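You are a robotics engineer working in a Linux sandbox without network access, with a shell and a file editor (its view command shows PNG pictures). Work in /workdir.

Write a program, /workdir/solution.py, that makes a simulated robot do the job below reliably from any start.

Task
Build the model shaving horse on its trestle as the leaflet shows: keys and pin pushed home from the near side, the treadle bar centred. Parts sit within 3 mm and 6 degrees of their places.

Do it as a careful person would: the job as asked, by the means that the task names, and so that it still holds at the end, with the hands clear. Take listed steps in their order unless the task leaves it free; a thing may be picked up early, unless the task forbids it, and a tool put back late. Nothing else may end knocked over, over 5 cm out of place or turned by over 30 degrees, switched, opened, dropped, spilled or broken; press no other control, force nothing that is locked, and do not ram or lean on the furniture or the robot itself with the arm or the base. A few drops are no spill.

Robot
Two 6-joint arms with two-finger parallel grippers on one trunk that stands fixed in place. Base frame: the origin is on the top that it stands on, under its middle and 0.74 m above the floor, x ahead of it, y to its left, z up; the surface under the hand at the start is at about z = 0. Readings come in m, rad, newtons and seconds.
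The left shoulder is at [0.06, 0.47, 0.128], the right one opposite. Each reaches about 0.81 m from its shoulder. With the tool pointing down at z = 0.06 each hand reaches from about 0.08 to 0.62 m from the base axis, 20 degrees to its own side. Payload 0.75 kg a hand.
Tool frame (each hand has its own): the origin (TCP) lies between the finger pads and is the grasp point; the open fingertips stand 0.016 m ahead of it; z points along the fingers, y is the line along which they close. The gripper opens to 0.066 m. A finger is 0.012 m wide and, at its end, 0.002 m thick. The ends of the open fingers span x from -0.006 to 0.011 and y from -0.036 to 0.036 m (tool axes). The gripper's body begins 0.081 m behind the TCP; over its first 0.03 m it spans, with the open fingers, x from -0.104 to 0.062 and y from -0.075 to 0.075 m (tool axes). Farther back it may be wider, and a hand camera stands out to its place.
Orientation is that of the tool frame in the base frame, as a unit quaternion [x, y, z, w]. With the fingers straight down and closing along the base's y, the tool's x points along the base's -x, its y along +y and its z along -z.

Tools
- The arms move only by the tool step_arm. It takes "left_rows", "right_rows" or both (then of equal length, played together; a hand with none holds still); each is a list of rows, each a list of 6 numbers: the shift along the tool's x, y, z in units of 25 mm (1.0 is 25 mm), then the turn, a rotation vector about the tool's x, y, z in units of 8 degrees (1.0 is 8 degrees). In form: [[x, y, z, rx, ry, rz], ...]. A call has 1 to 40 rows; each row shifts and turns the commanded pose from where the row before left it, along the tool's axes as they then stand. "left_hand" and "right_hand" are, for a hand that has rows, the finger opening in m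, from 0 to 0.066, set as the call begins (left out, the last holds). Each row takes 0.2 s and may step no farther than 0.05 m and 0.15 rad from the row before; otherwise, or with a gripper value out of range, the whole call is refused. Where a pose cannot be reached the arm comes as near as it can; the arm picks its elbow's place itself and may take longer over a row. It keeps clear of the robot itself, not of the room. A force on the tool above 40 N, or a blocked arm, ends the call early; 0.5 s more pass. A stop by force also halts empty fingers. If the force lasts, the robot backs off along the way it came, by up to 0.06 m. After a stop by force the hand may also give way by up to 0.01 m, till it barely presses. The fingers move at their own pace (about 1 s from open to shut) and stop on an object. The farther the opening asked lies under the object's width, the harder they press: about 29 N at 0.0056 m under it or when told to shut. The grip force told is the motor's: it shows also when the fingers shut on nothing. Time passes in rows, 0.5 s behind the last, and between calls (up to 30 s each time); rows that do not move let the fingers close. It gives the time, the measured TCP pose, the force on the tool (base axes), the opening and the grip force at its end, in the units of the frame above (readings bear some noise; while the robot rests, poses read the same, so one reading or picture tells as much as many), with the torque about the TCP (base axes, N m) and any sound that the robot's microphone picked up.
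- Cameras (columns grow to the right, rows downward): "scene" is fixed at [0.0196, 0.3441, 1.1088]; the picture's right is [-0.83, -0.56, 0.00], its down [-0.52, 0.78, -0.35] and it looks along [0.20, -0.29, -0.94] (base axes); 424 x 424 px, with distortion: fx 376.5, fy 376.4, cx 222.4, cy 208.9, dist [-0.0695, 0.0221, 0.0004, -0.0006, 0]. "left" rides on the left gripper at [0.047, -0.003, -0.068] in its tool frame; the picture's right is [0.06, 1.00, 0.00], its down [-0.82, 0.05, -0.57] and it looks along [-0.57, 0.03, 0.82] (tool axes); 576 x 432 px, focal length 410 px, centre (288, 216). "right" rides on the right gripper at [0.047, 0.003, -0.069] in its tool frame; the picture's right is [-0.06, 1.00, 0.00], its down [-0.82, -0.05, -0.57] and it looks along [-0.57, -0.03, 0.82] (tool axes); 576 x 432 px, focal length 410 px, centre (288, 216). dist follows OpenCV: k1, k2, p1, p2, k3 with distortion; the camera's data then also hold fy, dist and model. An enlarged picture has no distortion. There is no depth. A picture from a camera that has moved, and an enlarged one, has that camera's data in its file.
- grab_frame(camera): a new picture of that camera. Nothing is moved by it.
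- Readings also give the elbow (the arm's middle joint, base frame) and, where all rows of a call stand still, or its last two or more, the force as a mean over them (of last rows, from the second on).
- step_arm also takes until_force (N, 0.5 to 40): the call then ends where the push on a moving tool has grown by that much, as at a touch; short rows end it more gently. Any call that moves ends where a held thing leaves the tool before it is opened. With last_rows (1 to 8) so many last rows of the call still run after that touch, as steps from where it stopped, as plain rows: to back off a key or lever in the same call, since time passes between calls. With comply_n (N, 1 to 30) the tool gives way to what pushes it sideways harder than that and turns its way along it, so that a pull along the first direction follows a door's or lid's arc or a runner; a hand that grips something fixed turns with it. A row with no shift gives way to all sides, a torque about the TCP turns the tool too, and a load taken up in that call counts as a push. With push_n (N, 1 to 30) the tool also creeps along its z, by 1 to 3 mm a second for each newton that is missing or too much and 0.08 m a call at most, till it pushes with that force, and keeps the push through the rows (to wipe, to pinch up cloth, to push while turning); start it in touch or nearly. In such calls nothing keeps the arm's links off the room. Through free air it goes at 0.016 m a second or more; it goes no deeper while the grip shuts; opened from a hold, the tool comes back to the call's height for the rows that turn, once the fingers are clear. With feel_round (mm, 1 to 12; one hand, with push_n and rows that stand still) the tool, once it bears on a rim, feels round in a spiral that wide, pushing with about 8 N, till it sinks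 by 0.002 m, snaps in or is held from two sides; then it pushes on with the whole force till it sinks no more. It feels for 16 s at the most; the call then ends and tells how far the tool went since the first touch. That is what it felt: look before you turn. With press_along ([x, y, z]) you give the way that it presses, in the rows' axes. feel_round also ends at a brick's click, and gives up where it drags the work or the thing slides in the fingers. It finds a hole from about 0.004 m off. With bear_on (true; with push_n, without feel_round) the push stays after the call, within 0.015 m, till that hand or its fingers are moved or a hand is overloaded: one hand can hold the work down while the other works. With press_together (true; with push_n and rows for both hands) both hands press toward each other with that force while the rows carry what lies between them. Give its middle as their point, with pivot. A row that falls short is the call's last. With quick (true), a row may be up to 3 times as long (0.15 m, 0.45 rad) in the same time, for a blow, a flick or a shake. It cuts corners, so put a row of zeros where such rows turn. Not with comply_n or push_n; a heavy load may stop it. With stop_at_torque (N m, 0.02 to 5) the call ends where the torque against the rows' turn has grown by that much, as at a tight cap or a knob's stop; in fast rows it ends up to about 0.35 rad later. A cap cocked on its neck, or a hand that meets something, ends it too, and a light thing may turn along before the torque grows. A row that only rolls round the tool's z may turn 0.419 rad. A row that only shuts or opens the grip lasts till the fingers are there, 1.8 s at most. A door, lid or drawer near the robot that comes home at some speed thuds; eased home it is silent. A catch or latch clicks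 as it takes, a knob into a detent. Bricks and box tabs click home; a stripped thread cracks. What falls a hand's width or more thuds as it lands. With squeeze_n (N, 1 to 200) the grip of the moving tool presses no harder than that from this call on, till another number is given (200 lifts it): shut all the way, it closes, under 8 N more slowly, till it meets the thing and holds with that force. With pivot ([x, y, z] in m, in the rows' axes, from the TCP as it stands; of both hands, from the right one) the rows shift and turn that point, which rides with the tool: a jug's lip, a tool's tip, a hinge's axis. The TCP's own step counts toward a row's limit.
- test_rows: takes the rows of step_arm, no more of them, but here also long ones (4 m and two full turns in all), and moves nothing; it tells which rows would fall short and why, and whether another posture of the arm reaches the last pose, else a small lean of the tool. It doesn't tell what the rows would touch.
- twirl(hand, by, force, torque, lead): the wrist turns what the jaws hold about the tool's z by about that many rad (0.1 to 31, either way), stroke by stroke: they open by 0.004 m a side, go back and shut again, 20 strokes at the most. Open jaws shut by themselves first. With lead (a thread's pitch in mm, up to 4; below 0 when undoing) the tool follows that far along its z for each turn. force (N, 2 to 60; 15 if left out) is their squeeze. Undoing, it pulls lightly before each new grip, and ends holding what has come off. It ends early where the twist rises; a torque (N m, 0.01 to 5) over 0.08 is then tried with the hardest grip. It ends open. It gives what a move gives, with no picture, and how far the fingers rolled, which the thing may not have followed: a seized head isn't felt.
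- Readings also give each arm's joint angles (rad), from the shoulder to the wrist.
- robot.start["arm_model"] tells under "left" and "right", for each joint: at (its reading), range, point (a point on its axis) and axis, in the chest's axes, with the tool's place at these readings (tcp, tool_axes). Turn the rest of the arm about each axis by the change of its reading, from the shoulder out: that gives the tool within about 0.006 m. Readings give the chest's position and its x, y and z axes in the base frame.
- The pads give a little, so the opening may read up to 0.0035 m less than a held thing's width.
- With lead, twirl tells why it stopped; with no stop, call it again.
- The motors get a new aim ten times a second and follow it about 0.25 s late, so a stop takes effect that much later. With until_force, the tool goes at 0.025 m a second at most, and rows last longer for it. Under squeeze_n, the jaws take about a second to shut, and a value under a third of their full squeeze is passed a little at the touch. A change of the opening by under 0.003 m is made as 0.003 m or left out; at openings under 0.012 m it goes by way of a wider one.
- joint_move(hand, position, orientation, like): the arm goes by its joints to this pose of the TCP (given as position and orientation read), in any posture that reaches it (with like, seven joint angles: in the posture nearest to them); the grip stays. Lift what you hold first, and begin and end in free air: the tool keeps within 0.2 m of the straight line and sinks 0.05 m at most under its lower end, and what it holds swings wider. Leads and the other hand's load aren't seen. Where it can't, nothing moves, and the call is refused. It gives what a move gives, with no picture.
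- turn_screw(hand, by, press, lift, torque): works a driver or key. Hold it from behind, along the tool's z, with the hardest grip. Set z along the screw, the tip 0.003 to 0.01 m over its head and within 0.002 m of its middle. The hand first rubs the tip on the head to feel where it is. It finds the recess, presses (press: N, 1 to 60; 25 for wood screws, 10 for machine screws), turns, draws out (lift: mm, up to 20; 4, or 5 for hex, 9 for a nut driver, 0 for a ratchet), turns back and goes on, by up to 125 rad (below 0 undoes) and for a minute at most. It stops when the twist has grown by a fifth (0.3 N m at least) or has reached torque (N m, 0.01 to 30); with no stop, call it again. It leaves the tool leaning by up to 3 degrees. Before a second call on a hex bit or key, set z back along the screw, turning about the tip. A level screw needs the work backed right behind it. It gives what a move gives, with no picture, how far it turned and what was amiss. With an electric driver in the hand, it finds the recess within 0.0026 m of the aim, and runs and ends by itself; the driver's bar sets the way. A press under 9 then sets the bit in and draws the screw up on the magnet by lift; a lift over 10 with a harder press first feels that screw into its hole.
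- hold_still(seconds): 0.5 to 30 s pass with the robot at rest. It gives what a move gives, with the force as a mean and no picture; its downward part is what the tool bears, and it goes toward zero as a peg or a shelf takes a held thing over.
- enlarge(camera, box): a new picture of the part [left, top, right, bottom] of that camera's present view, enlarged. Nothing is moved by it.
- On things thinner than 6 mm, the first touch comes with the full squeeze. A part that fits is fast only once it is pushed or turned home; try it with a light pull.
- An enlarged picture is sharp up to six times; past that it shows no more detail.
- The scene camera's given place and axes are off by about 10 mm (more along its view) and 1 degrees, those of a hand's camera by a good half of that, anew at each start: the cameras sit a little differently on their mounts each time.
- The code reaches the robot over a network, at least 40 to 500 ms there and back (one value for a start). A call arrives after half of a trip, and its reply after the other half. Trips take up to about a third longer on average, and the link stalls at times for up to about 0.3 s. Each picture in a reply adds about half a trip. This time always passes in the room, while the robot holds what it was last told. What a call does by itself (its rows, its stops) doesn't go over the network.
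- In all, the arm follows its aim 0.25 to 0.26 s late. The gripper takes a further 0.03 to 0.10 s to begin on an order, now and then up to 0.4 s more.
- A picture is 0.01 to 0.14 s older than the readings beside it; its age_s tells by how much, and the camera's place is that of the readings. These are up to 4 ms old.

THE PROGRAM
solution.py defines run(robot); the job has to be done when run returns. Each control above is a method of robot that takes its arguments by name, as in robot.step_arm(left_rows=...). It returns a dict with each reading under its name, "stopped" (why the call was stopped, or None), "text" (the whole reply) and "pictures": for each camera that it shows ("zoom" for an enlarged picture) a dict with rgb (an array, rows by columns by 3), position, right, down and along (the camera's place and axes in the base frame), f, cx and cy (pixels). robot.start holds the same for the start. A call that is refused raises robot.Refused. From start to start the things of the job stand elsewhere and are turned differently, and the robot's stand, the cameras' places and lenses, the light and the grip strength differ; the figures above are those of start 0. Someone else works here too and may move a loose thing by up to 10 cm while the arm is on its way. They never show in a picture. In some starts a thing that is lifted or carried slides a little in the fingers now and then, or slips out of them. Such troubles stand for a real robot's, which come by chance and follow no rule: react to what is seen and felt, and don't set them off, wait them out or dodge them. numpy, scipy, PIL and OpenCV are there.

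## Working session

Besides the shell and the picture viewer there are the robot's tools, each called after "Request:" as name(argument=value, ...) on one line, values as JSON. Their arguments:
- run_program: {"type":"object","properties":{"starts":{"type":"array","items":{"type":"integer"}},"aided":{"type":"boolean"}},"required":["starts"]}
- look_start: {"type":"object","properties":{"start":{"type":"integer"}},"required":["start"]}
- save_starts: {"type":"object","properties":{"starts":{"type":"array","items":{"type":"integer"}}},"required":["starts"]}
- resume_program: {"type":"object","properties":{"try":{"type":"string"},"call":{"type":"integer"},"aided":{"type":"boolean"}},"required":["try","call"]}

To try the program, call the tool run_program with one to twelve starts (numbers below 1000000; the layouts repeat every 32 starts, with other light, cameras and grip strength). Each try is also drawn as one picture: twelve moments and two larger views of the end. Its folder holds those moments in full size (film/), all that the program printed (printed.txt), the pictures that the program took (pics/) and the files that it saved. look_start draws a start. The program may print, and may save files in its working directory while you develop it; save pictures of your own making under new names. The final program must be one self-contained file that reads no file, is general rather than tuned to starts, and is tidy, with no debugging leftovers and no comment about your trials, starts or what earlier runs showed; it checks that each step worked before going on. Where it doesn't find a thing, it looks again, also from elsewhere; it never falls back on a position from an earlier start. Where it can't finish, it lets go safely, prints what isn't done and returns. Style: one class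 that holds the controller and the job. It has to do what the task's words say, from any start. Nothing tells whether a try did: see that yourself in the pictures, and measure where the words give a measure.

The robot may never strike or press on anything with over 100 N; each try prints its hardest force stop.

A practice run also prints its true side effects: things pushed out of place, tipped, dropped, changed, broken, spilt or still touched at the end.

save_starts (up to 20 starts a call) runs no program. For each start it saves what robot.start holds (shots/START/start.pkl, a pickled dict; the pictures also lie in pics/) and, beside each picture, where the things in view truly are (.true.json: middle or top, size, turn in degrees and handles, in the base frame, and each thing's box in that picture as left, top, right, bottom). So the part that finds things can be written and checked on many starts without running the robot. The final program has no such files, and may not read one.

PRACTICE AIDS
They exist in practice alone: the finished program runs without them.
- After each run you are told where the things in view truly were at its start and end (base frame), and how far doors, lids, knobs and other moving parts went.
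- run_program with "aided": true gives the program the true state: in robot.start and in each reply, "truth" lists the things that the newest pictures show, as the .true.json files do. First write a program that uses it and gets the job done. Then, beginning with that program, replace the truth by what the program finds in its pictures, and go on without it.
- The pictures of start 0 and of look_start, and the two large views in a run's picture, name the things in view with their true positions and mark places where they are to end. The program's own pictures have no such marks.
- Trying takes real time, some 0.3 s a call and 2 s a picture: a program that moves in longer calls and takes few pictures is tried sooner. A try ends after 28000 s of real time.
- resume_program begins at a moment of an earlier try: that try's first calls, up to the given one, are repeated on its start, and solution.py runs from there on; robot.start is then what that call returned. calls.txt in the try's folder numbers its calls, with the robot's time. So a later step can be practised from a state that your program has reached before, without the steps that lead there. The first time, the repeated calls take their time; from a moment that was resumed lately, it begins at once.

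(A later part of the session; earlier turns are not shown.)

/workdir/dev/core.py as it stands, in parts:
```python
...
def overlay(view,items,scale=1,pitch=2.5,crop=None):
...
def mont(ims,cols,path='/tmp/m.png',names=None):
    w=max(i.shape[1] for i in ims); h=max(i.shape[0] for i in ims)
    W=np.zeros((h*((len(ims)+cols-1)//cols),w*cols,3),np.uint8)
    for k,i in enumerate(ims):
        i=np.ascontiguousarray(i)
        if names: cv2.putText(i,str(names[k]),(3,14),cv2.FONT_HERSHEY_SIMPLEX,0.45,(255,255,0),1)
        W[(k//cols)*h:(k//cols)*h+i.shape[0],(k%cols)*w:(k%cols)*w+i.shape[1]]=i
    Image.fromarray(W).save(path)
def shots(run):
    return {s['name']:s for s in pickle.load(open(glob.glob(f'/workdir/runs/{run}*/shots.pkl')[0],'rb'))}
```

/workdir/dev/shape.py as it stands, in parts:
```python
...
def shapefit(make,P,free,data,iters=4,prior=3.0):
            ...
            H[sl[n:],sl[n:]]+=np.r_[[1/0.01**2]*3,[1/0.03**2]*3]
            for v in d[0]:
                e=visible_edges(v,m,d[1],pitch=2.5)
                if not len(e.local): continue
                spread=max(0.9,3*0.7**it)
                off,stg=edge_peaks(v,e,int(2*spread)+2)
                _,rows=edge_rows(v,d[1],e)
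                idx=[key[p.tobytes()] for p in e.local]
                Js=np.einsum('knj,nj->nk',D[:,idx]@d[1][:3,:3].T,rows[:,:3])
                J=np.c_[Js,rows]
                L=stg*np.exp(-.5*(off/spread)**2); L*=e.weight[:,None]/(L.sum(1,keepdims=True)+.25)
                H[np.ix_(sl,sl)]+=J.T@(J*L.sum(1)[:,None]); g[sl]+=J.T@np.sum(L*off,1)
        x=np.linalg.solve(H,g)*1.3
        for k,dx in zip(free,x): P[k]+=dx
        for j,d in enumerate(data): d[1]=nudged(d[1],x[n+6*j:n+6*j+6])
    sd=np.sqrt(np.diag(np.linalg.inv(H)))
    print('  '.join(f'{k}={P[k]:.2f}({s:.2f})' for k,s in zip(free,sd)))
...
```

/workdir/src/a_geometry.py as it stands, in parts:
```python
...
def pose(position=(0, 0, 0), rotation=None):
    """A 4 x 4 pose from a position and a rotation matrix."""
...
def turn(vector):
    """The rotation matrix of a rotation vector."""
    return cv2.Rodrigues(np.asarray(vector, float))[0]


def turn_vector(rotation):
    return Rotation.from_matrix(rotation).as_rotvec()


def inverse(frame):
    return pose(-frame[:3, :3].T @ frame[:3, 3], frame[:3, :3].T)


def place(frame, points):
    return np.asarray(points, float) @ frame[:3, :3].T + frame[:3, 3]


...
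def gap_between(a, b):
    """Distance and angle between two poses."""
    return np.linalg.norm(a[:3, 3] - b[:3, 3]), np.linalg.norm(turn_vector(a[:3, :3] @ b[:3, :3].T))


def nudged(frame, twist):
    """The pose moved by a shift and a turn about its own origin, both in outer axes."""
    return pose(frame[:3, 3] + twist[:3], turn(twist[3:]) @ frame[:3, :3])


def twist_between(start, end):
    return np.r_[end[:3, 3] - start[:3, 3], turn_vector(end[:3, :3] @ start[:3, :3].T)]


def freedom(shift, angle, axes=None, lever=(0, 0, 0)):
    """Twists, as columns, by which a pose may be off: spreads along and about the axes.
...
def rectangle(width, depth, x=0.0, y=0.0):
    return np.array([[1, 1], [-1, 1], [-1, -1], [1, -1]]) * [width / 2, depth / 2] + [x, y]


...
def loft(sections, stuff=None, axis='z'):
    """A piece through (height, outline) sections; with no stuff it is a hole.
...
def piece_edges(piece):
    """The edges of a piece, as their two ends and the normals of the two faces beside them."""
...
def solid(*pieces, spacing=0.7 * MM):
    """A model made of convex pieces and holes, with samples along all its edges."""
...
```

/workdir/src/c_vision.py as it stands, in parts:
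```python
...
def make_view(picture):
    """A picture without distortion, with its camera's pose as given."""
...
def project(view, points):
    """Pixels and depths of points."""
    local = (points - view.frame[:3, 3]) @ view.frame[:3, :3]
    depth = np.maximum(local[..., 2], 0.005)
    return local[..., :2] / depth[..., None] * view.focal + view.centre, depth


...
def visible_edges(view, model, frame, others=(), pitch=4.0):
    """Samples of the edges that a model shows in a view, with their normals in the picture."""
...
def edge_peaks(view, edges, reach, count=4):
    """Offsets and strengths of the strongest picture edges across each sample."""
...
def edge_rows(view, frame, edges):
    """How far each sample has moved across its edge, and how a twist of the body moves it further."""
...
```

View /tmp/m.png

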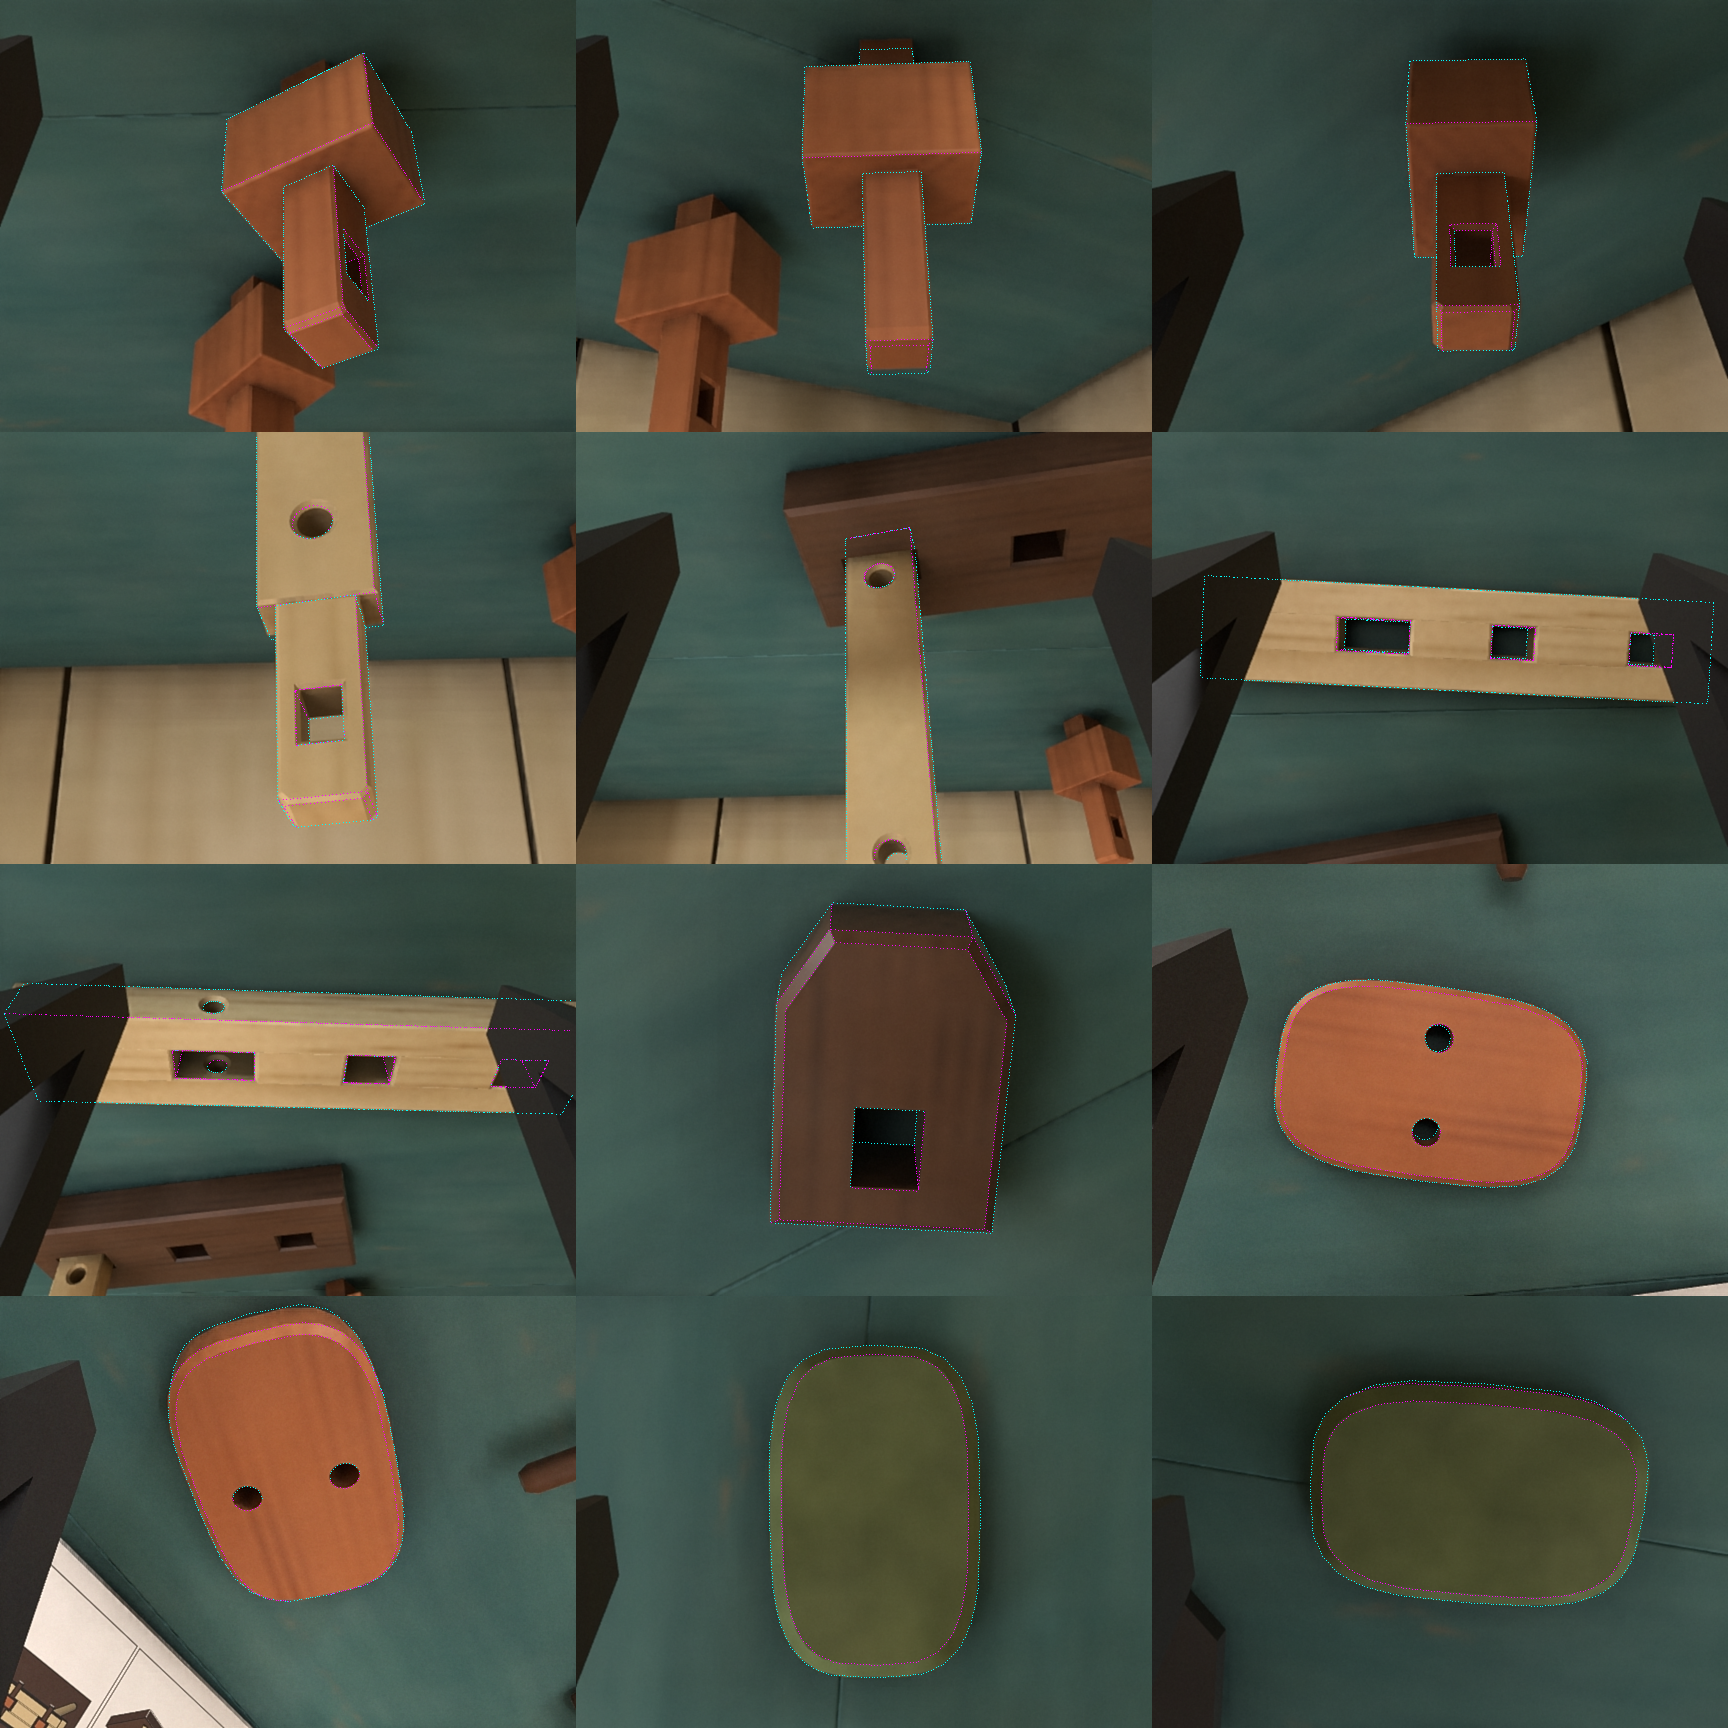

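```bash
cd /workdir; cat > src/d_arm.py <<'E'


# ---------------------------------------------------------------- arm kinematics

HANDS = ('left', 'right')
JOINT_SLOTS = [0, 1, 3, 4, 5, 6]
UPPER_ARM = np.array([0.06, 0.0, 0.3])
FOREARM, HAND_LENGTH = 0.3, 0.1997
WRIST_TO_TOOL = np.array([[0.0, 0, 1], [0, 1, 0], [-1, 0, 0]])


def link_frames(arm, joints):
    """Poses of the turret, upper arm, forearm, rolled forearm, wrist and tool."""
    turret = turn(Z * arm.side * joints[0])
    upper = turret @ turn(Y * joints[1])
    fore = upper @ turn(Y * (joints[2] - np.pi / 2))
    rolled = fore @ turn(X * arm.side * joints[3])
    bent = rolled @ turn(Y * joints[4])
    tool = bent @ turn(X * arm.side * joints[5]) @ WRIST_TO_TOOL
    elbow = arm.shoulder + upper @ UPPER_ARM
    wrist = elbow + fore[:, 0] * FOREARM
    return [pose(arm.shoulder, turret), pose(arm.shoulder, upper), pose(elbow, fore), pose(elbow, rolled),
            pose(wrist, bent), pose(wrist + bent[:, 0] * HAND_LENGTH, tool)]


def tool_at(arm, joints):
    return link_frames(arm, joints)[-1]


def jacobian(arm, joints):
    """The tool's twist for a turn of each joint."""
    frames = link_frames(arm, joints)
    axes = np.array([frame[:3, k] for frame, k in zip(frames, (2, 1, 1, 0, 1, 2))])
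    axes[[0, 3, 5]] *= arm.side
    levers = frames[-1][:3, 3] - np.array([frame[:3, 3] for frame in frames])
    return np.r_[np.cross(axes, levers).T, axes.T]


def joints_for(arm, tool):
    """The joint angles, elbow up and wrist bent down, for a tool pose; None where it is too far."""
    wrist = tool[:3, 3] - tool[:3, 2] * HAND_LENGTH - arm.shoulder
    span, upper = np.linalg.norm(wrist), np.linalg.norm(UPPER_ARM)
    if not 0.05 < span < upper + FOREARM - 0.001:
        return None
    crank = np.arctan2(UPPER_ARM[0], UPPER_ARM[2])
    heading = np.arctan2(wrist[1], wrist[0])
    lean = np.arccos(wrist[2] / span) - np.arccos((span ** 2 + upper ** 2 - FOREARM ** 2) / (2 * span * upper)) - crank
    bend = np.arccos((span ** 2 - upper ** 2 - FOREARM ** 2) / (2 * upper * FOREARM)) + crank
    rest = (turn(Z * heading) @ turn(Y * (lean + bend - np.pi / 2))).T @ tool[:3, :3] @ WRIST_TO_TOOL.T
    roll, twist = np.arctan2(rest[1, 0], -rest[2, 0]), np.arctan2(rest[0, 1], rest[0, 2])
    return np.array([arm.side * heading, lean, bend, arm.side * roll, np.arccos(np.clip(rest[0, 0], -1, 1)),
                     arm.side * twist])


def hand_axes(heading, pitch=0.0, roll=0.0):
    """Tool axes with the camera looking toward a heading and the fingers leaning that way by pitch."""
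    return turn(Z * heading) @ turn(X * roll) @ turn(-Y * pitch) @ np.diag([-1.0, 1, -1])
E
cat > dev/lib1.py <<'E'
from core import *
class Ex:
    def __init__(s,robot):
        s.r=robot; s.log=open('log.txt','w'); s.shots=[]; s.last=robot.start; s.moves=[]
        s.arms={h:Record(side=-1 if h=='left' else 1,shoulder=np.array([0.06,0.47 if h=='left' else -0.47,0.128]),cmd=None,gap=0.066) for h in HANDS}
    def p(s,*a): print(*a,file=s.log); s.log.flush()
    def rec(s,h,r):
        s.last=r; s.moves.append(dict(hand=h,cmd=s.arms[h].cmd.copy(),read={k:v for k,v in r.items() if k not in('pictures','text','truth')}))
        if r['stopped']: s.p('STOP',r['stopped'])
    def jm(s,h,T):
        r=s.r.joint_move(hand=h,position=[float(x) for x in T[:3,3]],orientation=[float(x) for x in Rotation.from_matrix(T[:3,:3]).as_quat()])
        s.arms[h].cmd=T.copy(); s.rec(h,r)
    def rows(s,h,Ts,**k):
        a=s.arms[h]; rows=[]
        for T in Ts:
            d=inverse(a.cmd)@T; rows.append([float(x) for x in np.r_[d[:3,3]/0.025,turn_vector(d[:3,:3])/(8*DEG)]]); a.cmd=T.copy()
        for i in range(0,len(rows),40): r=s.r.step_arm(**{h+'_rows':rows[i:i+40]},**k)
        s.rec(h,r); return r
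    def goq(s,h,q):
        a=s.arms[h]; q0=joints_for(a,a.cmd); n=1
        while True:
            Ts=[tool_at(a,q0+(q-q0)*i/n) for i in range(n+1)]
            g=np.array([gap_between(x,y) for x,y in zip(Ts,Ts[1:])])
            if (g<[0.04,0.13]).all(): break
            n+=1
        return s.rows(h,Ts[1:])
    def go(s,h,T): return s.goq(h,joints_for(s.arms[h],T))
    def grip(s,h,g): s.arms[h].gap=g; return s.rows(h,[s.arms[h].cmd]*5,**{h+'_hand':g})
    def shot(s,h,name,box=None):
        r=s.r.grab_frame(camera=h) if box is None else s.r.enlarge(camera=h,box=box)
        pic=list(r['pictures'].values())[0]
        s.shots.append(dict(name=name,cam=h,pic=pic,truth=r.get('truth'),cmd={k:a.cmd for k,a in s.arms.items()},read={k:v for k,v in s.last.items() if k not in('pictures','text','truth')}))
        return pic
    def save(s): pickle.dump(s.shots,open('shots.pkl','wb')); pickle.dump(s.moves,open('moves.pkl','wb'))
E
cat > solution.py <<'E'
import sys; sys.path.insert(0,'/workdir/dev')
from lib1 import *
def run(robot):
    e=Ex(robot)
    e.jm('left',pose([0.25,0.22,0.33],hand_axes(0)))
    e.jm('right',pose([0.27,-0.2,0.33],hand_axes(0)))
    for g in (0.066,0.04,0.014,0.0):
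        e.grip('right',g); e.shot('right',f'fr{g}')
    e.grip('right',0.03)
    e.go('left',pose([0.27,0.10,0.40],hand_axes(-90*DEG,55*DEG)))
    for k,hd in enumerate((0,90,180,45)):
        e.go('right',pose([0.27,-0.17,0.33],hand_axes(hd*DEG))); e.shot('left',f'side{k}');e.shot('left',f'side{k}z',[144,108,432,324])
    e.go('left',pose([0.25,0.3,0.35],hand_axes(0)))
    rng=np.random.default_rng(0)
    T0=pose([0.3,-0.1,0.22],hand_axes(0)); e.go('right',T0)
    q0=joints_for(e.arms['right'],T0)
    for sgn in(1,-1,1):
        for i in range(12):
            q0=q0+sgn*0.005; e.goq('right',q0)
    for i in range(4): e.rec('right',robot.hold_still(seconds=1+3*i))
    e.save()
E
```

```text
(no output)
```

Request:
run_program(starts=[9])

```text
start 9: the program ran to its end; ended at 108 s after 66 calls; force stops 0; side effects: none; picture: runs/008_start9/film.png
truly, at the start (base frame, m): model trestle middle [0.327, 0.025, 0.064], turned -81.0 degrees; cherry riser middle [0.629, 0.429, 0.045], turned -128.0 degrees; cherry riser middle [0.539, 0.449, 0.045], turned -151.0 degrees; slotted bridge middle [0.312, 0.423, 0.01], turned -94.0 degrees; maple lever middle [0.454, 0.3, 0.105], turned -81.0 degrees; walnut horse head middle [0.513, 0.114, 0.011], turned 147.0 degrees; brass pivot pin middle [0.358, -0.251, 0.016], turned -92.0 degrees; walnut treadle bar middle [0.359, -0.294, 0.016], turned -92.0 degrees; tapered walnut key middle [0.216, -0.321, 0.005], turned -149.0 degrees; tapered walnut key middle [0.389, -0.426, 0.005], turned -164.0 degrees; tapered walnut key middle [0.243, -0.397, 0.005], turned 56.0 degrees; cherry seat board middle [0.477, -0.322, 0.007], turned 168.0 degrees; green leather seat pad middle [0.153, 0.305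, 0.008], turned 5.0 degrees; pin rest middle [0.358, -0.336, 0.007], turned -92.0 degrees; slotted block middle [0.445, 0.359, 0.012], turned -81.0 degrees; leaflet middle [0.641, -0.179, 0.133], turned -87.0 degrees
truly, at the end (base frame, m): model trestle middle [0.327, 0.025, 0.064], turned -81.0 degrees; cherry riser middle [0.629, 0.429, 0.045], turned -128.0 degrees; cherry riser middle [0.539, 0.449, 0.045], turned -151.0 degrees; slotted bridge middle [0.312, 0.423, 0.01], turned -94.0 degrees; maple lever middle [0.454, 0.3, 0.105], turned -81.0 degrees; walnut horse head middle [0.513, 0.114, 0.011], turned 147.0 degrees; walnut treadle bar middle [0.359, -0.294, 0.016], turned -92.0 degrees; tapered walnut key middle [0.216, -0.321, 0.005], turned -149.0 degrees; tapered walnut key middle [0.389, -0.426, 0.005], turned -164.0 degrees; cherry seat board middle [0.477, -0.322, 0.007], turned 168.0 degrees; green leather seat pad middle [0.153, 0.305, 0.008], turned 5.0 degrees; pin rest middle [0.358, -0.336, 0.007], turned -92.0 degrees; slotted block middle [0.445, 0.359, 0.012], turned -81.0 degrees; leaflet middle [0.641, -0.179, 0.133], turned -87.0 degrees
```

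```bash
cd /workdir; cat runs/008*/log.txt; cat > /tmp/t5.py <<'E'
import sys; sys.path.insert(0,'/workdir/dev')
from core import *
S=shots('008')
mont([S[k]['pic']['rgb'] for k in S if k[:2]=='fr' or k in('side0','side1','side2','side0z','side1z')],3)
M=pickle.load(open(glob.glob('/workdir/runs/008*/moves.pkl')[0],'rb'))
a=Record(side=1,shoulder=np.array([0.06,-0.47,0.128]))
for m in M[-41:]:
    r=m['read']; q=np.array(r['right_joint angles'])[JOINT_SLOTS]; qc=joints_for(a,m['cmd'])
    print(r['clock'],((q-qc)*1000).round(0),((tool_at(a,q)[:3,3]-r['right_position'])*1000).round(1),((r['right_position']-m['cmd'][:3,3])*1000).round(1),r['right_force'])
E
python3 /tmp/t5.py
```

```text
43.4 [ -5.   7. -10.   2.  12.  -4.] [0.3 0.3 0.2] [ 1.4 -1.3 -0.2] [2.4, 1.8, 4.0]
44.5 [-3.  6. -5.  0.  4. -2.] [-0.3  0.9 -0.3] [ 1.9 -1.1 -0.7] [1.7, 1.1, 4.2]
45.6 [-3.  3. -1. -0. -1. -0.] [ 0.1  0.4 -0.3] [ 1.6 -0.6 -0.7] [1.3, 0.9, 3.9]
46.7 [-1.  3. -3. -5. -5.  1.] [-0.   0.4  0.2] [ 2.4  0.3 -0.6] [1.0, 0.4, 3.5]
47.8 [-3.  3. -2. -3. -6.  1.] [0.2 0.1 0.1] [ 2.5  0.4 -0.8] [1.5, 1.2, 3.0]
48.8 [-4.  3. -4.  1. -6.  1.] [0.1 1.  0.2] [ 2.5  0.1 -0.3] [2.7, 0.9, 3.0]
49.9 [-4.  7. -4.  0.  3.  3.] [0.3 0.3 0.1] [ 1.7 -0.7 -1.8] [-1.9, -4.7, -0.4]
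50.9 [-4.  4. -2. -2. -0. -0.] [ 0.   0.3 -0.3] [ 2.3 -0.9 -0.8] [1.6, 1.5, 3.7]
52.0 [-2.  4. -3. -5. -5.  2.] [ 0.2 -0.1 -0.2] [ 2.5  0.7 -0.7] [1.7, 0.3, 2.5]
53.0 [-3.  3. -1. -1. -7. -0.] [ 0.1  0.5 -0.1] [ 2.3  0.3 -1. ] [1.2, 1.3, 3.4]
54.1 [-5.  3. -1.  1. -7. -0.] [0.5 0.4 0.1] [ 2.2  0.2 -1.2] [1.5, 2.1, 3.9]
55.2 [-3.  5. -1. -3. -5.  2.] [ 0.3  0.4 -0.6] [ 2.2 -0.  -1.3] [0.4, -1.4, 0.5]
56.2 [-3.  3. -4. -4. -6.  4.] [0.3 0.5 0.2] [ 2.7  0.4 -0.6] [0.3, 1.2, 3.1]
57.3 [ 2. 10.  3.  1.  2.  8.] [-0.   0.1 -0.5] [-1.  -0.  -4.3] [-3.0, -3.1, -0.1]
58.4 [ 2. 15.  6.  1.  6.  9.] [ 0.4  0.5 -0.1] [-2.  -1.4 -7.6] [-3.0, -5.0, -1.1]
59.5 [ 4. 20. 11.  0.  5.  2.] [ 0.1  0.2 -0.1] [ -2.5  -1.3 -11.2] [-3.6, -5.8, -3.4]
60.5 [ 3. 25.  7.  2.  7.  3.] [0.2 0.5 0.2] [ -2.2  -0.9 -12.5] [-2.0, -4.0, -3.0]
61.7 [ 3. 30.  7.  2.  8.  3.] [ 0.3  0.1 -0.4] [ -2.2  -0.4 -14.1] [-3.1, -3.9, -3.0]
62.8 [ 5. 35. 10.  0.  5.  5.] [ 0.2  0.5 -0. ] [ -2.3  -0.2 -17.6] [-0.9, -1.2, -2.4]
63.8 [ 1. 40. 10.  5.  5.  1.] [ 0.2  0.5 -0.1] [ -1.5  -0.1 -19.8] [-1.1, -2.7, -4.8]
65.0 [ 3. 43. 10.  3.  6.  3.] [-0.2  0.3  0.2] [ -1.4   0.4 -21.5] [0.1, 0.1, -3.0]
66.0 [ 4. 47. 11.  1.  8.  6.] [ 0.3  0.2 -0.2] [ -2.    0.3 -23.2] [0.0, 0.2, -4.7]
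67.1 [ 4. 45. 11.  4.  6.  4.] [-0.4  0.4 -0.3] [ -1.6   0.9 -22.4] [0.9, 2.0, -3.0]
68.2 [ 4. 48.  6.  2.  9.  2.] [-0.3  0.6 -0.1] [ -0.9   1.2 -22.6] [-1.3, -0.7, -5.4]
69.2 [ 5. 49.  2.  0. 10.  5.] [0.2 0.5 0. ] [ -1.    2.  -22.1] [1.3, 2.9, -2.1]
70.3 [-0. 41. -3. -3. -0. -0.] [ 0.2  0.7 -0. ] [  2.6   2.2 -17.1] [4.9, 7.3, 0.7]
71.4 [-1. 36.  1. -5. -5. -1.] [ 0.   0.4 -0.8] [  3.3   1.8 -15.3] [6.8, 10.0, 3.5]
72.4 [-3. 29. -3. -1. -6. -3.] [0.2 0.4 0.2] [  3.4   2.1 -12.1] [4.5, 6.1, 2.1]
73.5 [-3. 24. -4. -4. -4. -1.] [0.3 0.1 0. ] [ 3.4  1.6 -9.3] [4.6, 6.6, 2.9]
74.6 [-6. 19. -4.  1. -6. -4.] [0.2 0.6 0.3] [ 3.7  1.  -7.4] [4.9, 5.0, 3.3]
75.6 [-4. 14. -5.  0. -4. -0.] [ 0.6  0.5 -0. ] [ 2.5  0.9 -4.6] [1.6, 2.9, 3.0]
76.8 [-7.  9.  0.  0. -7. -2.] [ 0.7  0.5 -0. ] [ 3.1 -0.4 -3.9] [2.5, 2.2, 2.9]
77.9 [-4.  9. -3. -3. -0.  2.] [ 0.5  0.1 -0.2] [ 2.3 -0.3 -2.7] [-0.5, -2.8, 0.5]
79.0 [-3.  4.  1. -3. -5. -0.] [0.1 0.  0. ] [ 2.2 -0.1 -2.1] [0.3, -0.8, 3.6]
80.1 [-3.  5. -3. -5. -8.  2.] [0.4 0.6 0.1] [ 2.9  0.4 -1.6] [1.7, 2.0, 3.3]
81.2 [-3.  3. -4. -1. -6.  2.] [-0.4  0.4  0.4] [ 2.9  0.8 -0.7] [0.8, 1.3, 3.0]
82.2 [-4.  7. -6. -2. -1.  3.] [0.3 0.8 0.1] [ 2.6 -0.3 -1.4] [-0.1, -1.2, 1.7]
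84.1 [-4.  7. -4. -2.  1.  3.] [0.3 0.3 0.1] [ 2.2 -0.5 -1.9] [-1.5, -2.2, 0.5]
89.0 [-3. 10. -4. -2.  3.  4.] [0.3 0.2 0.1] [ 1.7 -0.4 -3.1] [-1.5, -3.8, 0.2]
96.8 [-1. 12. -4. -1.  4.  4.] [-0.2  0.7  0.2] [ 1.2 -0.5 -4. ] [-1.7, -3.0, 0.7]
107.6 [-1. 16. -4. -1.  4.  4.] [ 0.4  0.6 -0.7] [ 0.7 -0.2 -4.8] [-1.2, -3.1, 0.3]
```

View /tmp/m.png

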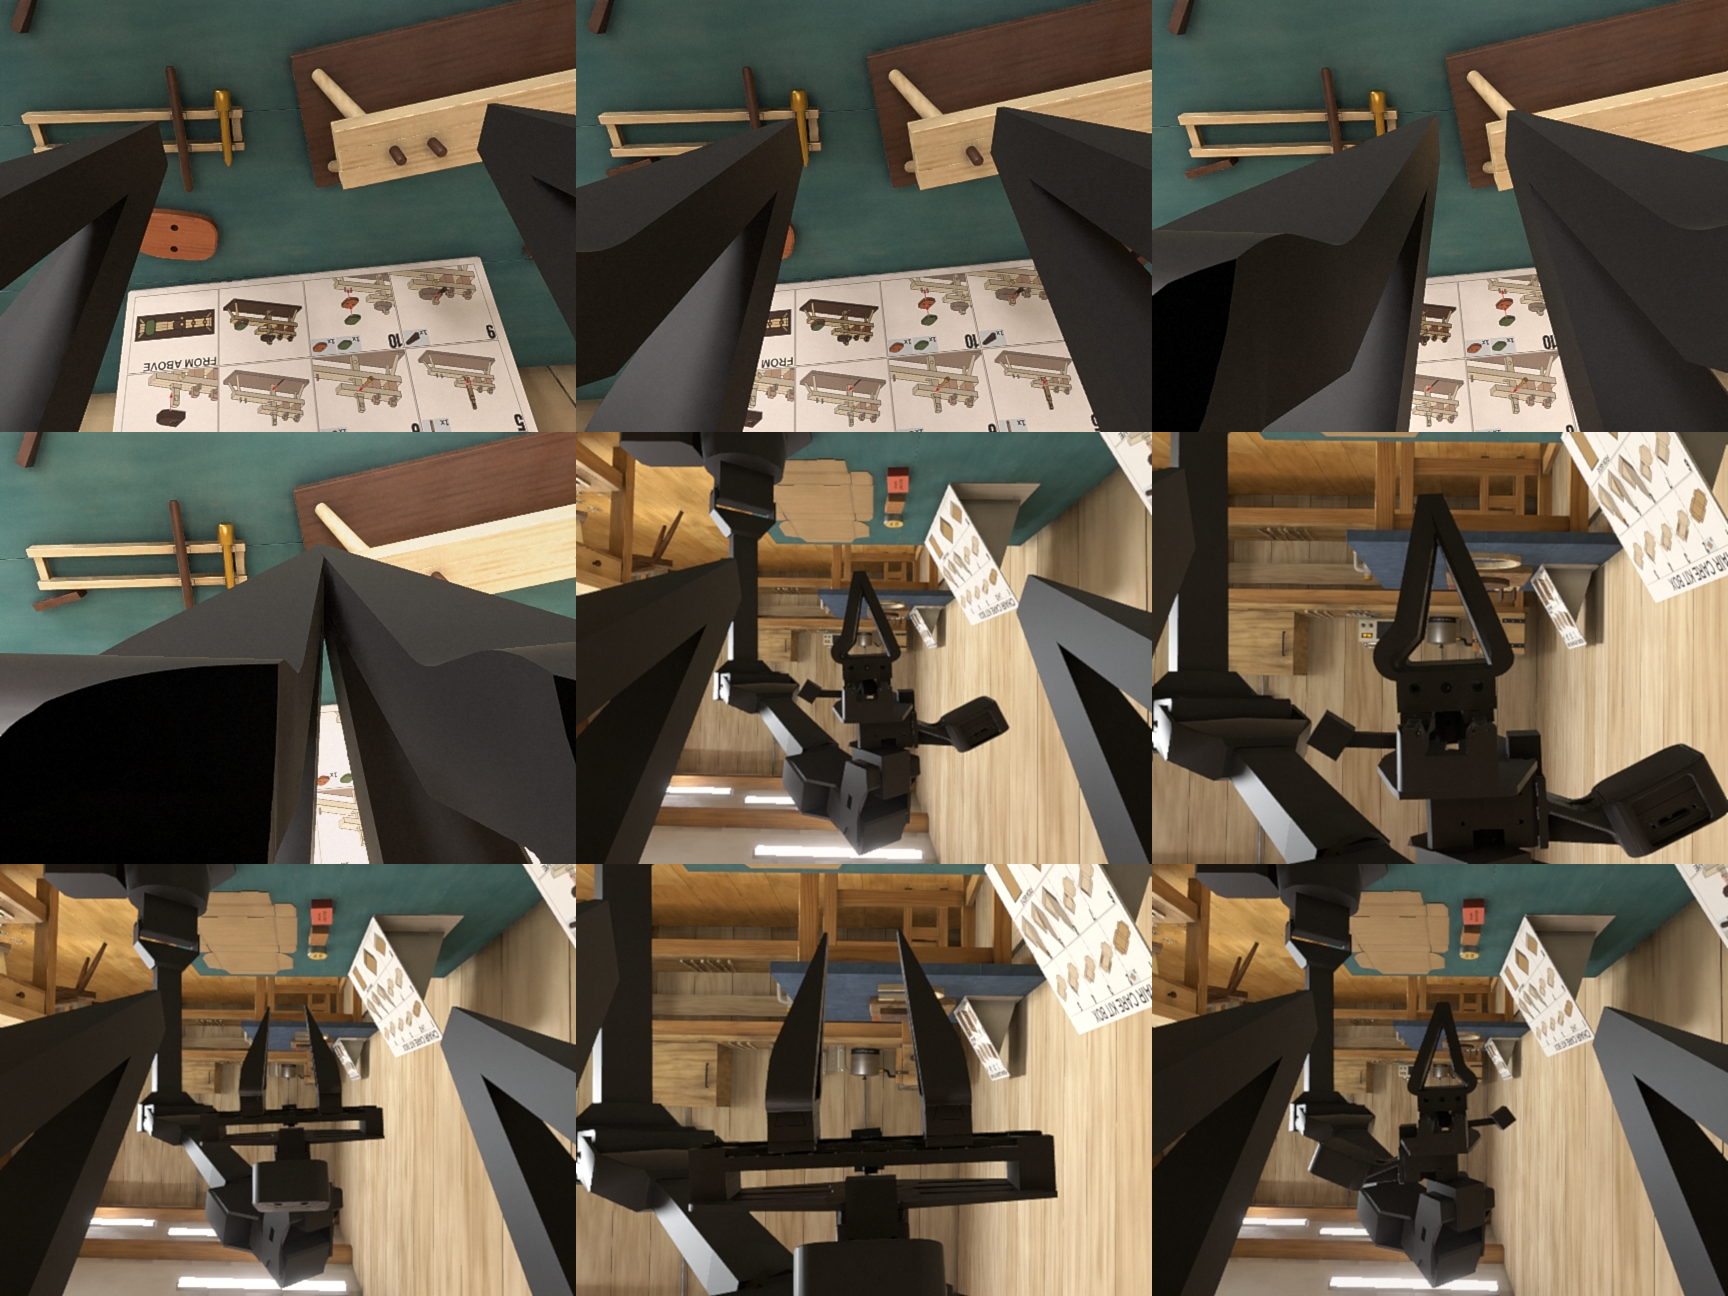

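```bash
cd /workdir
cat > /tmp/t6.py <<'E'
import sys; sys.path.insert(0,'/workdir/dev')
from shape import *
from scipy.optimize import least_squares
S=shots('008')
NOM={'left':pose([0.047,-0.003,-0.0685],Rotation.from_matrix(np.array([[0.0608,0.998,0],[-0.817,0.05,-0.574],[-0.5738,0.035,0.818]]).T).as_matrix()),
     'right':pose([0.047,0.003,-0.0685],Rotation.from_matrix(np.array([[-0.0608,0.998,0],[-0.817,-0.05,-0.574],[-0.5738,-0.035,0.818]]).T).as_matrix())}
def make(P,gap):
    g=Record(**P); ps=[]
    for s in(-1,1):
        secs=[]
        for z,xa,xb,ya,yb in((-45,g.xa1,g.xb1,g.ya1,g.yb1),(16,g.xa0,g.xb0,g.ya0,g.yb0)):
            secs.append((z,rectangle(xb-xa,yb-ya,(xa+xb)/2,s*(gap/2+(ya+yb)/2))))
        ps.append(loft(secs,'finger'))
    return solid(*ps)
P=dict(xa1=-24,xb1=24,ya1=2,yb1=20,xa0=-6,xb0=6,ya0=0,yb0=2)
views=[]
for k in S:
    if k[:2]=='fr':
        v=make_view(S[k]['pic']); v.frame=NOM['right'].copy(); v.gap=S[k]['read']['right_finger_gap']*1000; views.append(v); print(v.gap)
# tip corners
obs=[(0,(158,123),(167,160),(488,104),(477,149)),(1,(800-576,118),(806-576,157),(997-576,108),(992-576,150)),(2,(1437-1152,117),(1439-1152,156),(1507-1152,112),(1505-1152,152))]
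def res(x):
    T=nudged(np.eye(4),x[:6]*[.005,.005,.005,.009,.009,.009]); out=[x[:6]*0.5]
    for i,*px in obs:
        h=views[i].gap/2+x[8]
        pts=np.array([[x[6]+6,-h,16],[x[6]-6+x[7],-h,16],[x[6]+6,h,16],[x[6]-6+x[7],h,16]])*MM
        out.append((project(views[i],place(T,pts))[0]-px).ravel())
    return np.concatenate(out+[x[6:7]])
r=least_squares(res,np.zeros(9)); print(r.x,np.abs(r.fun).max())
T=nudged(np.eye(4),r.x[:6]*[.005,.005,.005,.009,.009,.009])
# back-project inner-face edges
for i,pts in((0,[(62,431),(575,340)]),(1,[(716-576,431),(1100-576,431)]),(2,[(1407-1152,431),(1563-1152,431)])):
    for s,p in zip((-1,1),pts):
        v=views[i]; ray=v.frame[:3,:3]@np.r_[(np.array(p)-v.centre)/v.focal,1]; Ti=inverse(T); o=place(Ti,v.frame[:3,3]); d=Ti[:3,:3]@ray
        for y0 in(0,1.5,3):
            t=(s*(v.gap/2+y0)*MM-o[1])/d[1]; print(i,s,y0,((o+t*d)*1000).round(1),end=' | ')
        print()
mont([overlay(v,[(make(P,v.gap),T)]) for v in views],2)
pickle.dump(T,open('/tmp/fT.pkl','wb'))
E
python3 /tmp/t6.py
```

```text
66.0
40.0
14.1
0.0
[ 1.9944  1.5089 -1.0979 -1.0288  0.3053  0.7121  0.1004  3.0363 -0.1114] 2.0589610428905303
0 -1 0 [ -9.  -33.  -38.9] | 0 -1 1.5 [-11.4 -34.5 -37.6] | 0 -1 3 [-13.8 -36.  -36.4] | 
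0 1 0 [-12.2  33.  -25.8] | 0 1 1.5 [-14.2  34.5 -24.3] | 0 1 3 [-16.2  36.  -22.8] | 
1 -1 0 [ -0.  -20.  -43.7] | 1 -1 1.5 [ -3.5 -21.5 -41.9] | 1 -1 3 [ -7.1 -23.  -40. ] | 
1 1 0 [-11.4  20.  -38.6] | 1 1 1.5 [-14.4  21.5 -37.1] | 1 1 3 [-17.4  23.  -35.6] | 
2 -1 0 [ 16.6  -7.  -52.4] | 2 -1 1.5 [  5.8  -8.6 -46.9] | 2 -1 3 [ -5.  -10.1 -41.3] | 
2 1 0 [-10.5   7.  -38.9] | 2 1 1.5 [-16.8   8.6 -35.7] | 2 1 3 [-23.2  10.1 -32.4] | 
```

View /tmp/m.png

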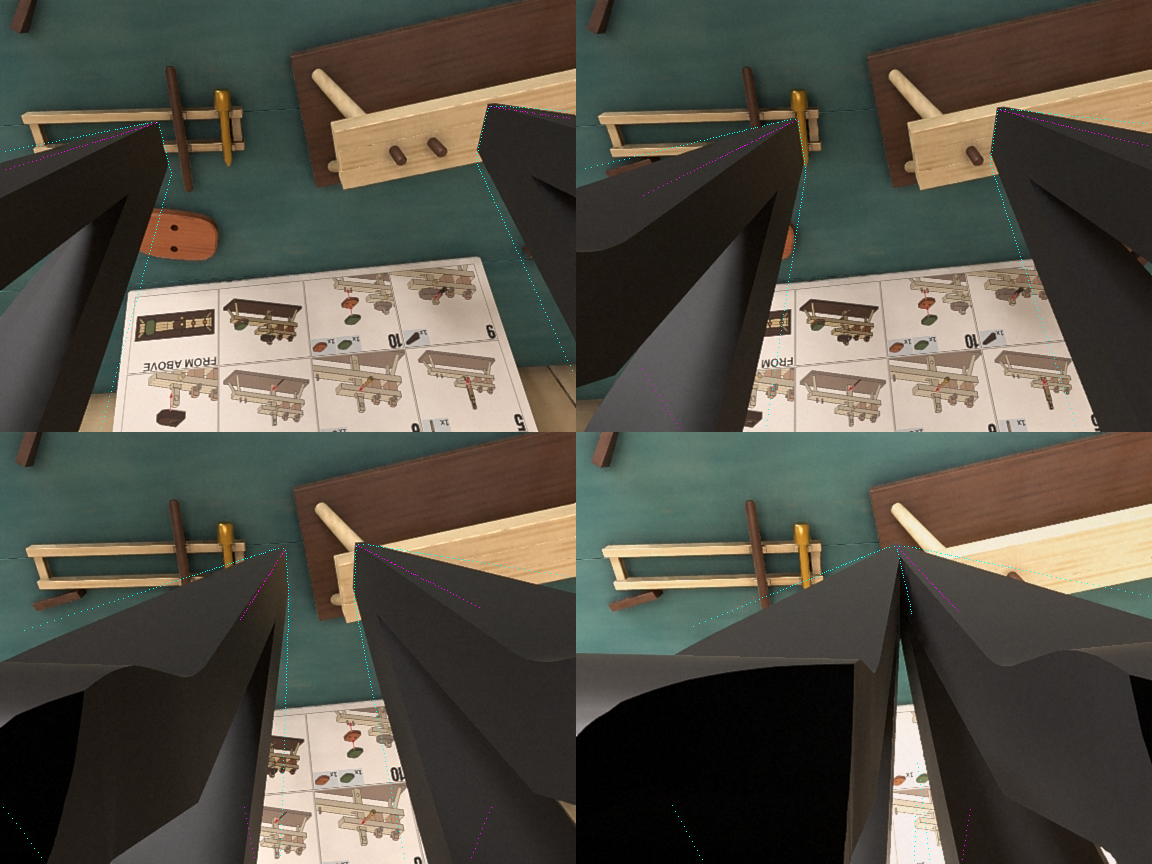

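```bash
cd /workdir; cat > /tmp/t7.py <<'E'
import sys; sys.path.insert(0,'/workdir/dev')
from shape import *
from scipy.optimize import least_squares
exec(open('/tmp/t6.py').read().split('# tip corners')[0].split('from scipy.optimize import least_squares')[1])
P=dict(xa1=-19,xb1=20,ya1=3.5,yb1=18,xa0=-4,xb0=5,ya0=0,yb0=1)
T=pickle.load(open('/tmp/fT.pkl','rb'))
data=[[views,T]]
m=make(P,66)
for s in range(32):
    St=pickle.load(open(f'/workdir/shots/{s}/start.pkl','rb'))
    for h in HANDS:
        v=make_view(St['pictures'][h]); tool=pose(St[h+'_position'],Rotation.from_quat(St[h+'_orientation']).as_matrix())
        v.frame=NOM[h].copy(); v.gap=66.0
        # mask-based init
        rng=np.random.default_rng(0); best=None
        B=freedom(0.005,0.6*DEG,lever=-v.frame[:3,3])
        dark=(v.rgb.max(2)<75)&(np.abs(v.rgb[...,0].astype(int)-v.rgb[...,1])<10)
        for i in range(24):
            r=fit([v],[(m,nudged(np.eye(4),B@(rng.normal(size=6)*[1,1,1,0,0,0])),B)],reach=16)
            if best is None or r.hits[0]*r.shares[0]>best[0]: best=(r.hits[0]*r.shares[0],r.frames[0],r.shares[0])
        data.append([[v],best[1]])
pickle.dump(data,open('/tmp/fdata.pkl','wb'))
E
time python3 /tmp/t7.py
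cat > /tmp/t8.py <<'E'
import sys; sys.path.insert(0,'/workdir/dev')
from shape import *
exec(open('/tmp/t6.py').read().split('# tip corners')[0].split('from scipy.optimize import least_squares')[1])
data=pickle.load(open('/tmp/fdata.pkl','rb'))
P=dict(xa1=-19,xb1=20,ya1=3.5,yb1=18,xa0=-4,xb0=5,ya0=0,yb0=1); free=list(P); n=len(free)
for it in range(14):
    cache={}
    N=n+6*len(data); H=np.zeros((N,N)); g=np.zeros(N); H[:n,:n]+=np.eye(n)/100
    for j,d in enumerate(data):
        sl=np.r_[np.arange(n),n+6*j+np.arange(6)]
        B=freedom(0.005,0.5*DEG,lever=-d[0][0].frame[:3,3]); Pi=np.linalg.inv(B@B.T)
        H[np.ix_(sl[n:],sl[n:])]+=Pi; g[sl[n:]]-=Pi@twist_between(np.eye(4),d[1])
        for v in d[0]:
            if v.gap not in cache:
                m=make(P,v.gap); E=np.concatenate([piece_edges(p) for p in m.pieces])
                cnt=np.maximum(1,np.linalg.norm(E[:,1]-E[:,0],axis=1)//m.spacing).astype(int)
                sh=np.concatenate([(np.arange(k)+.5)/k for k in cnt])[:,None]; D=[]
                for k in free:
                    Q=dict(P);Q[k]+=0.01
                    E2=np.repeat(np.concatenate([piece_edges(p) for p in make(Q,v.gap).pieces]),cnt,0)
                    D.append((E2[:,0]+sh*(E2[:,1]-E2[:,0])-m.points)/0.01)
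                cache[v.gap]=m,np.array(D),{p.tobytes():i for i,p in enumerate(m.points)}
            m,D,key=cache[v.gap]
            e=visible_edges(v,m,d[1],pitch=2.5); spread=max(1,8*0.75**it)
            off,stg=edge_peaks(v,e,int(2*spread)+2); _,rows=edge_rows(v,d[1],e)
            idx=[key[p.tobytes()] for p in e.local]
            J=np.c_[np.einsum('knj,nj->nk',D[:,idx]@d[1][:3,:3].T,rows[:,:3]),rows]
            L=stg*np.exp(-.5*(off/spread)**2); L*=e.weight[:,None]/(L.sum(1,keepdims=True)+.25)*0.3*(5 if j==0 else 1)
            H[np.ix_(sl,sl)]+=J.T@(J*L.sum(1)[:,None]); g[sl]+=J.T@np.sum(L*off,1)
    x=np.linalg.solve(H,g)
    for k,dx in zip(free,x): P[k]+=dx
    for j,d in enumerate(data): d[1]=nudged(d[1],x[n+6*j:n+6*j+6])
print({k:round(float(v),2) for k,v in P.items()})
tw=np.array([twist_between(np.eye(4),d[1]) for d in data])*np.r_[[1000]*3,[1/DEG]*3]
print(tw[1::2].mean(0),tw[2::2].mean(0),tw.std(0),np.median(tw,0),np.abs(tw).max(0),tw[0])
mont([overlay(v,[(make(P,v.gap),d[1])]) for d in data[:6] for v in d[0]],3)
E
python3 /tmp/t8.py
```

```text
66.0
40.0
14.1
0.0
66.0
40.0
14.1
0.0
{'xa1': -17.44, 'xb1': 21.58, 'ya1': 3.25, 'yb1': 22.39, 'xa0': -2.75, 'xb0': 7.47, 'ya0': 0.95, 'yb0': 2.88}
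[-1.0796  0.428   1.4288 -0.1624 -0.1657  0.1755] [ 0.5902  0.5937  0.7213 -0.0835  0.0642 -0.2879] [4.5439 3.598  5.3524 0.4685 0.5455 0.8812] [ 0.4892  0.7301  0.2552 -0.1699  0.0201  0.0041] [10.9676  9.1243 12.2147  1.2487  1.6146  2.5655] [ 7.7498  7.422  -2.4962 -0.3507 -0.2718  0.3527]
real	0m13.740s
user	0m12.906s
sys	0m0.934s
```

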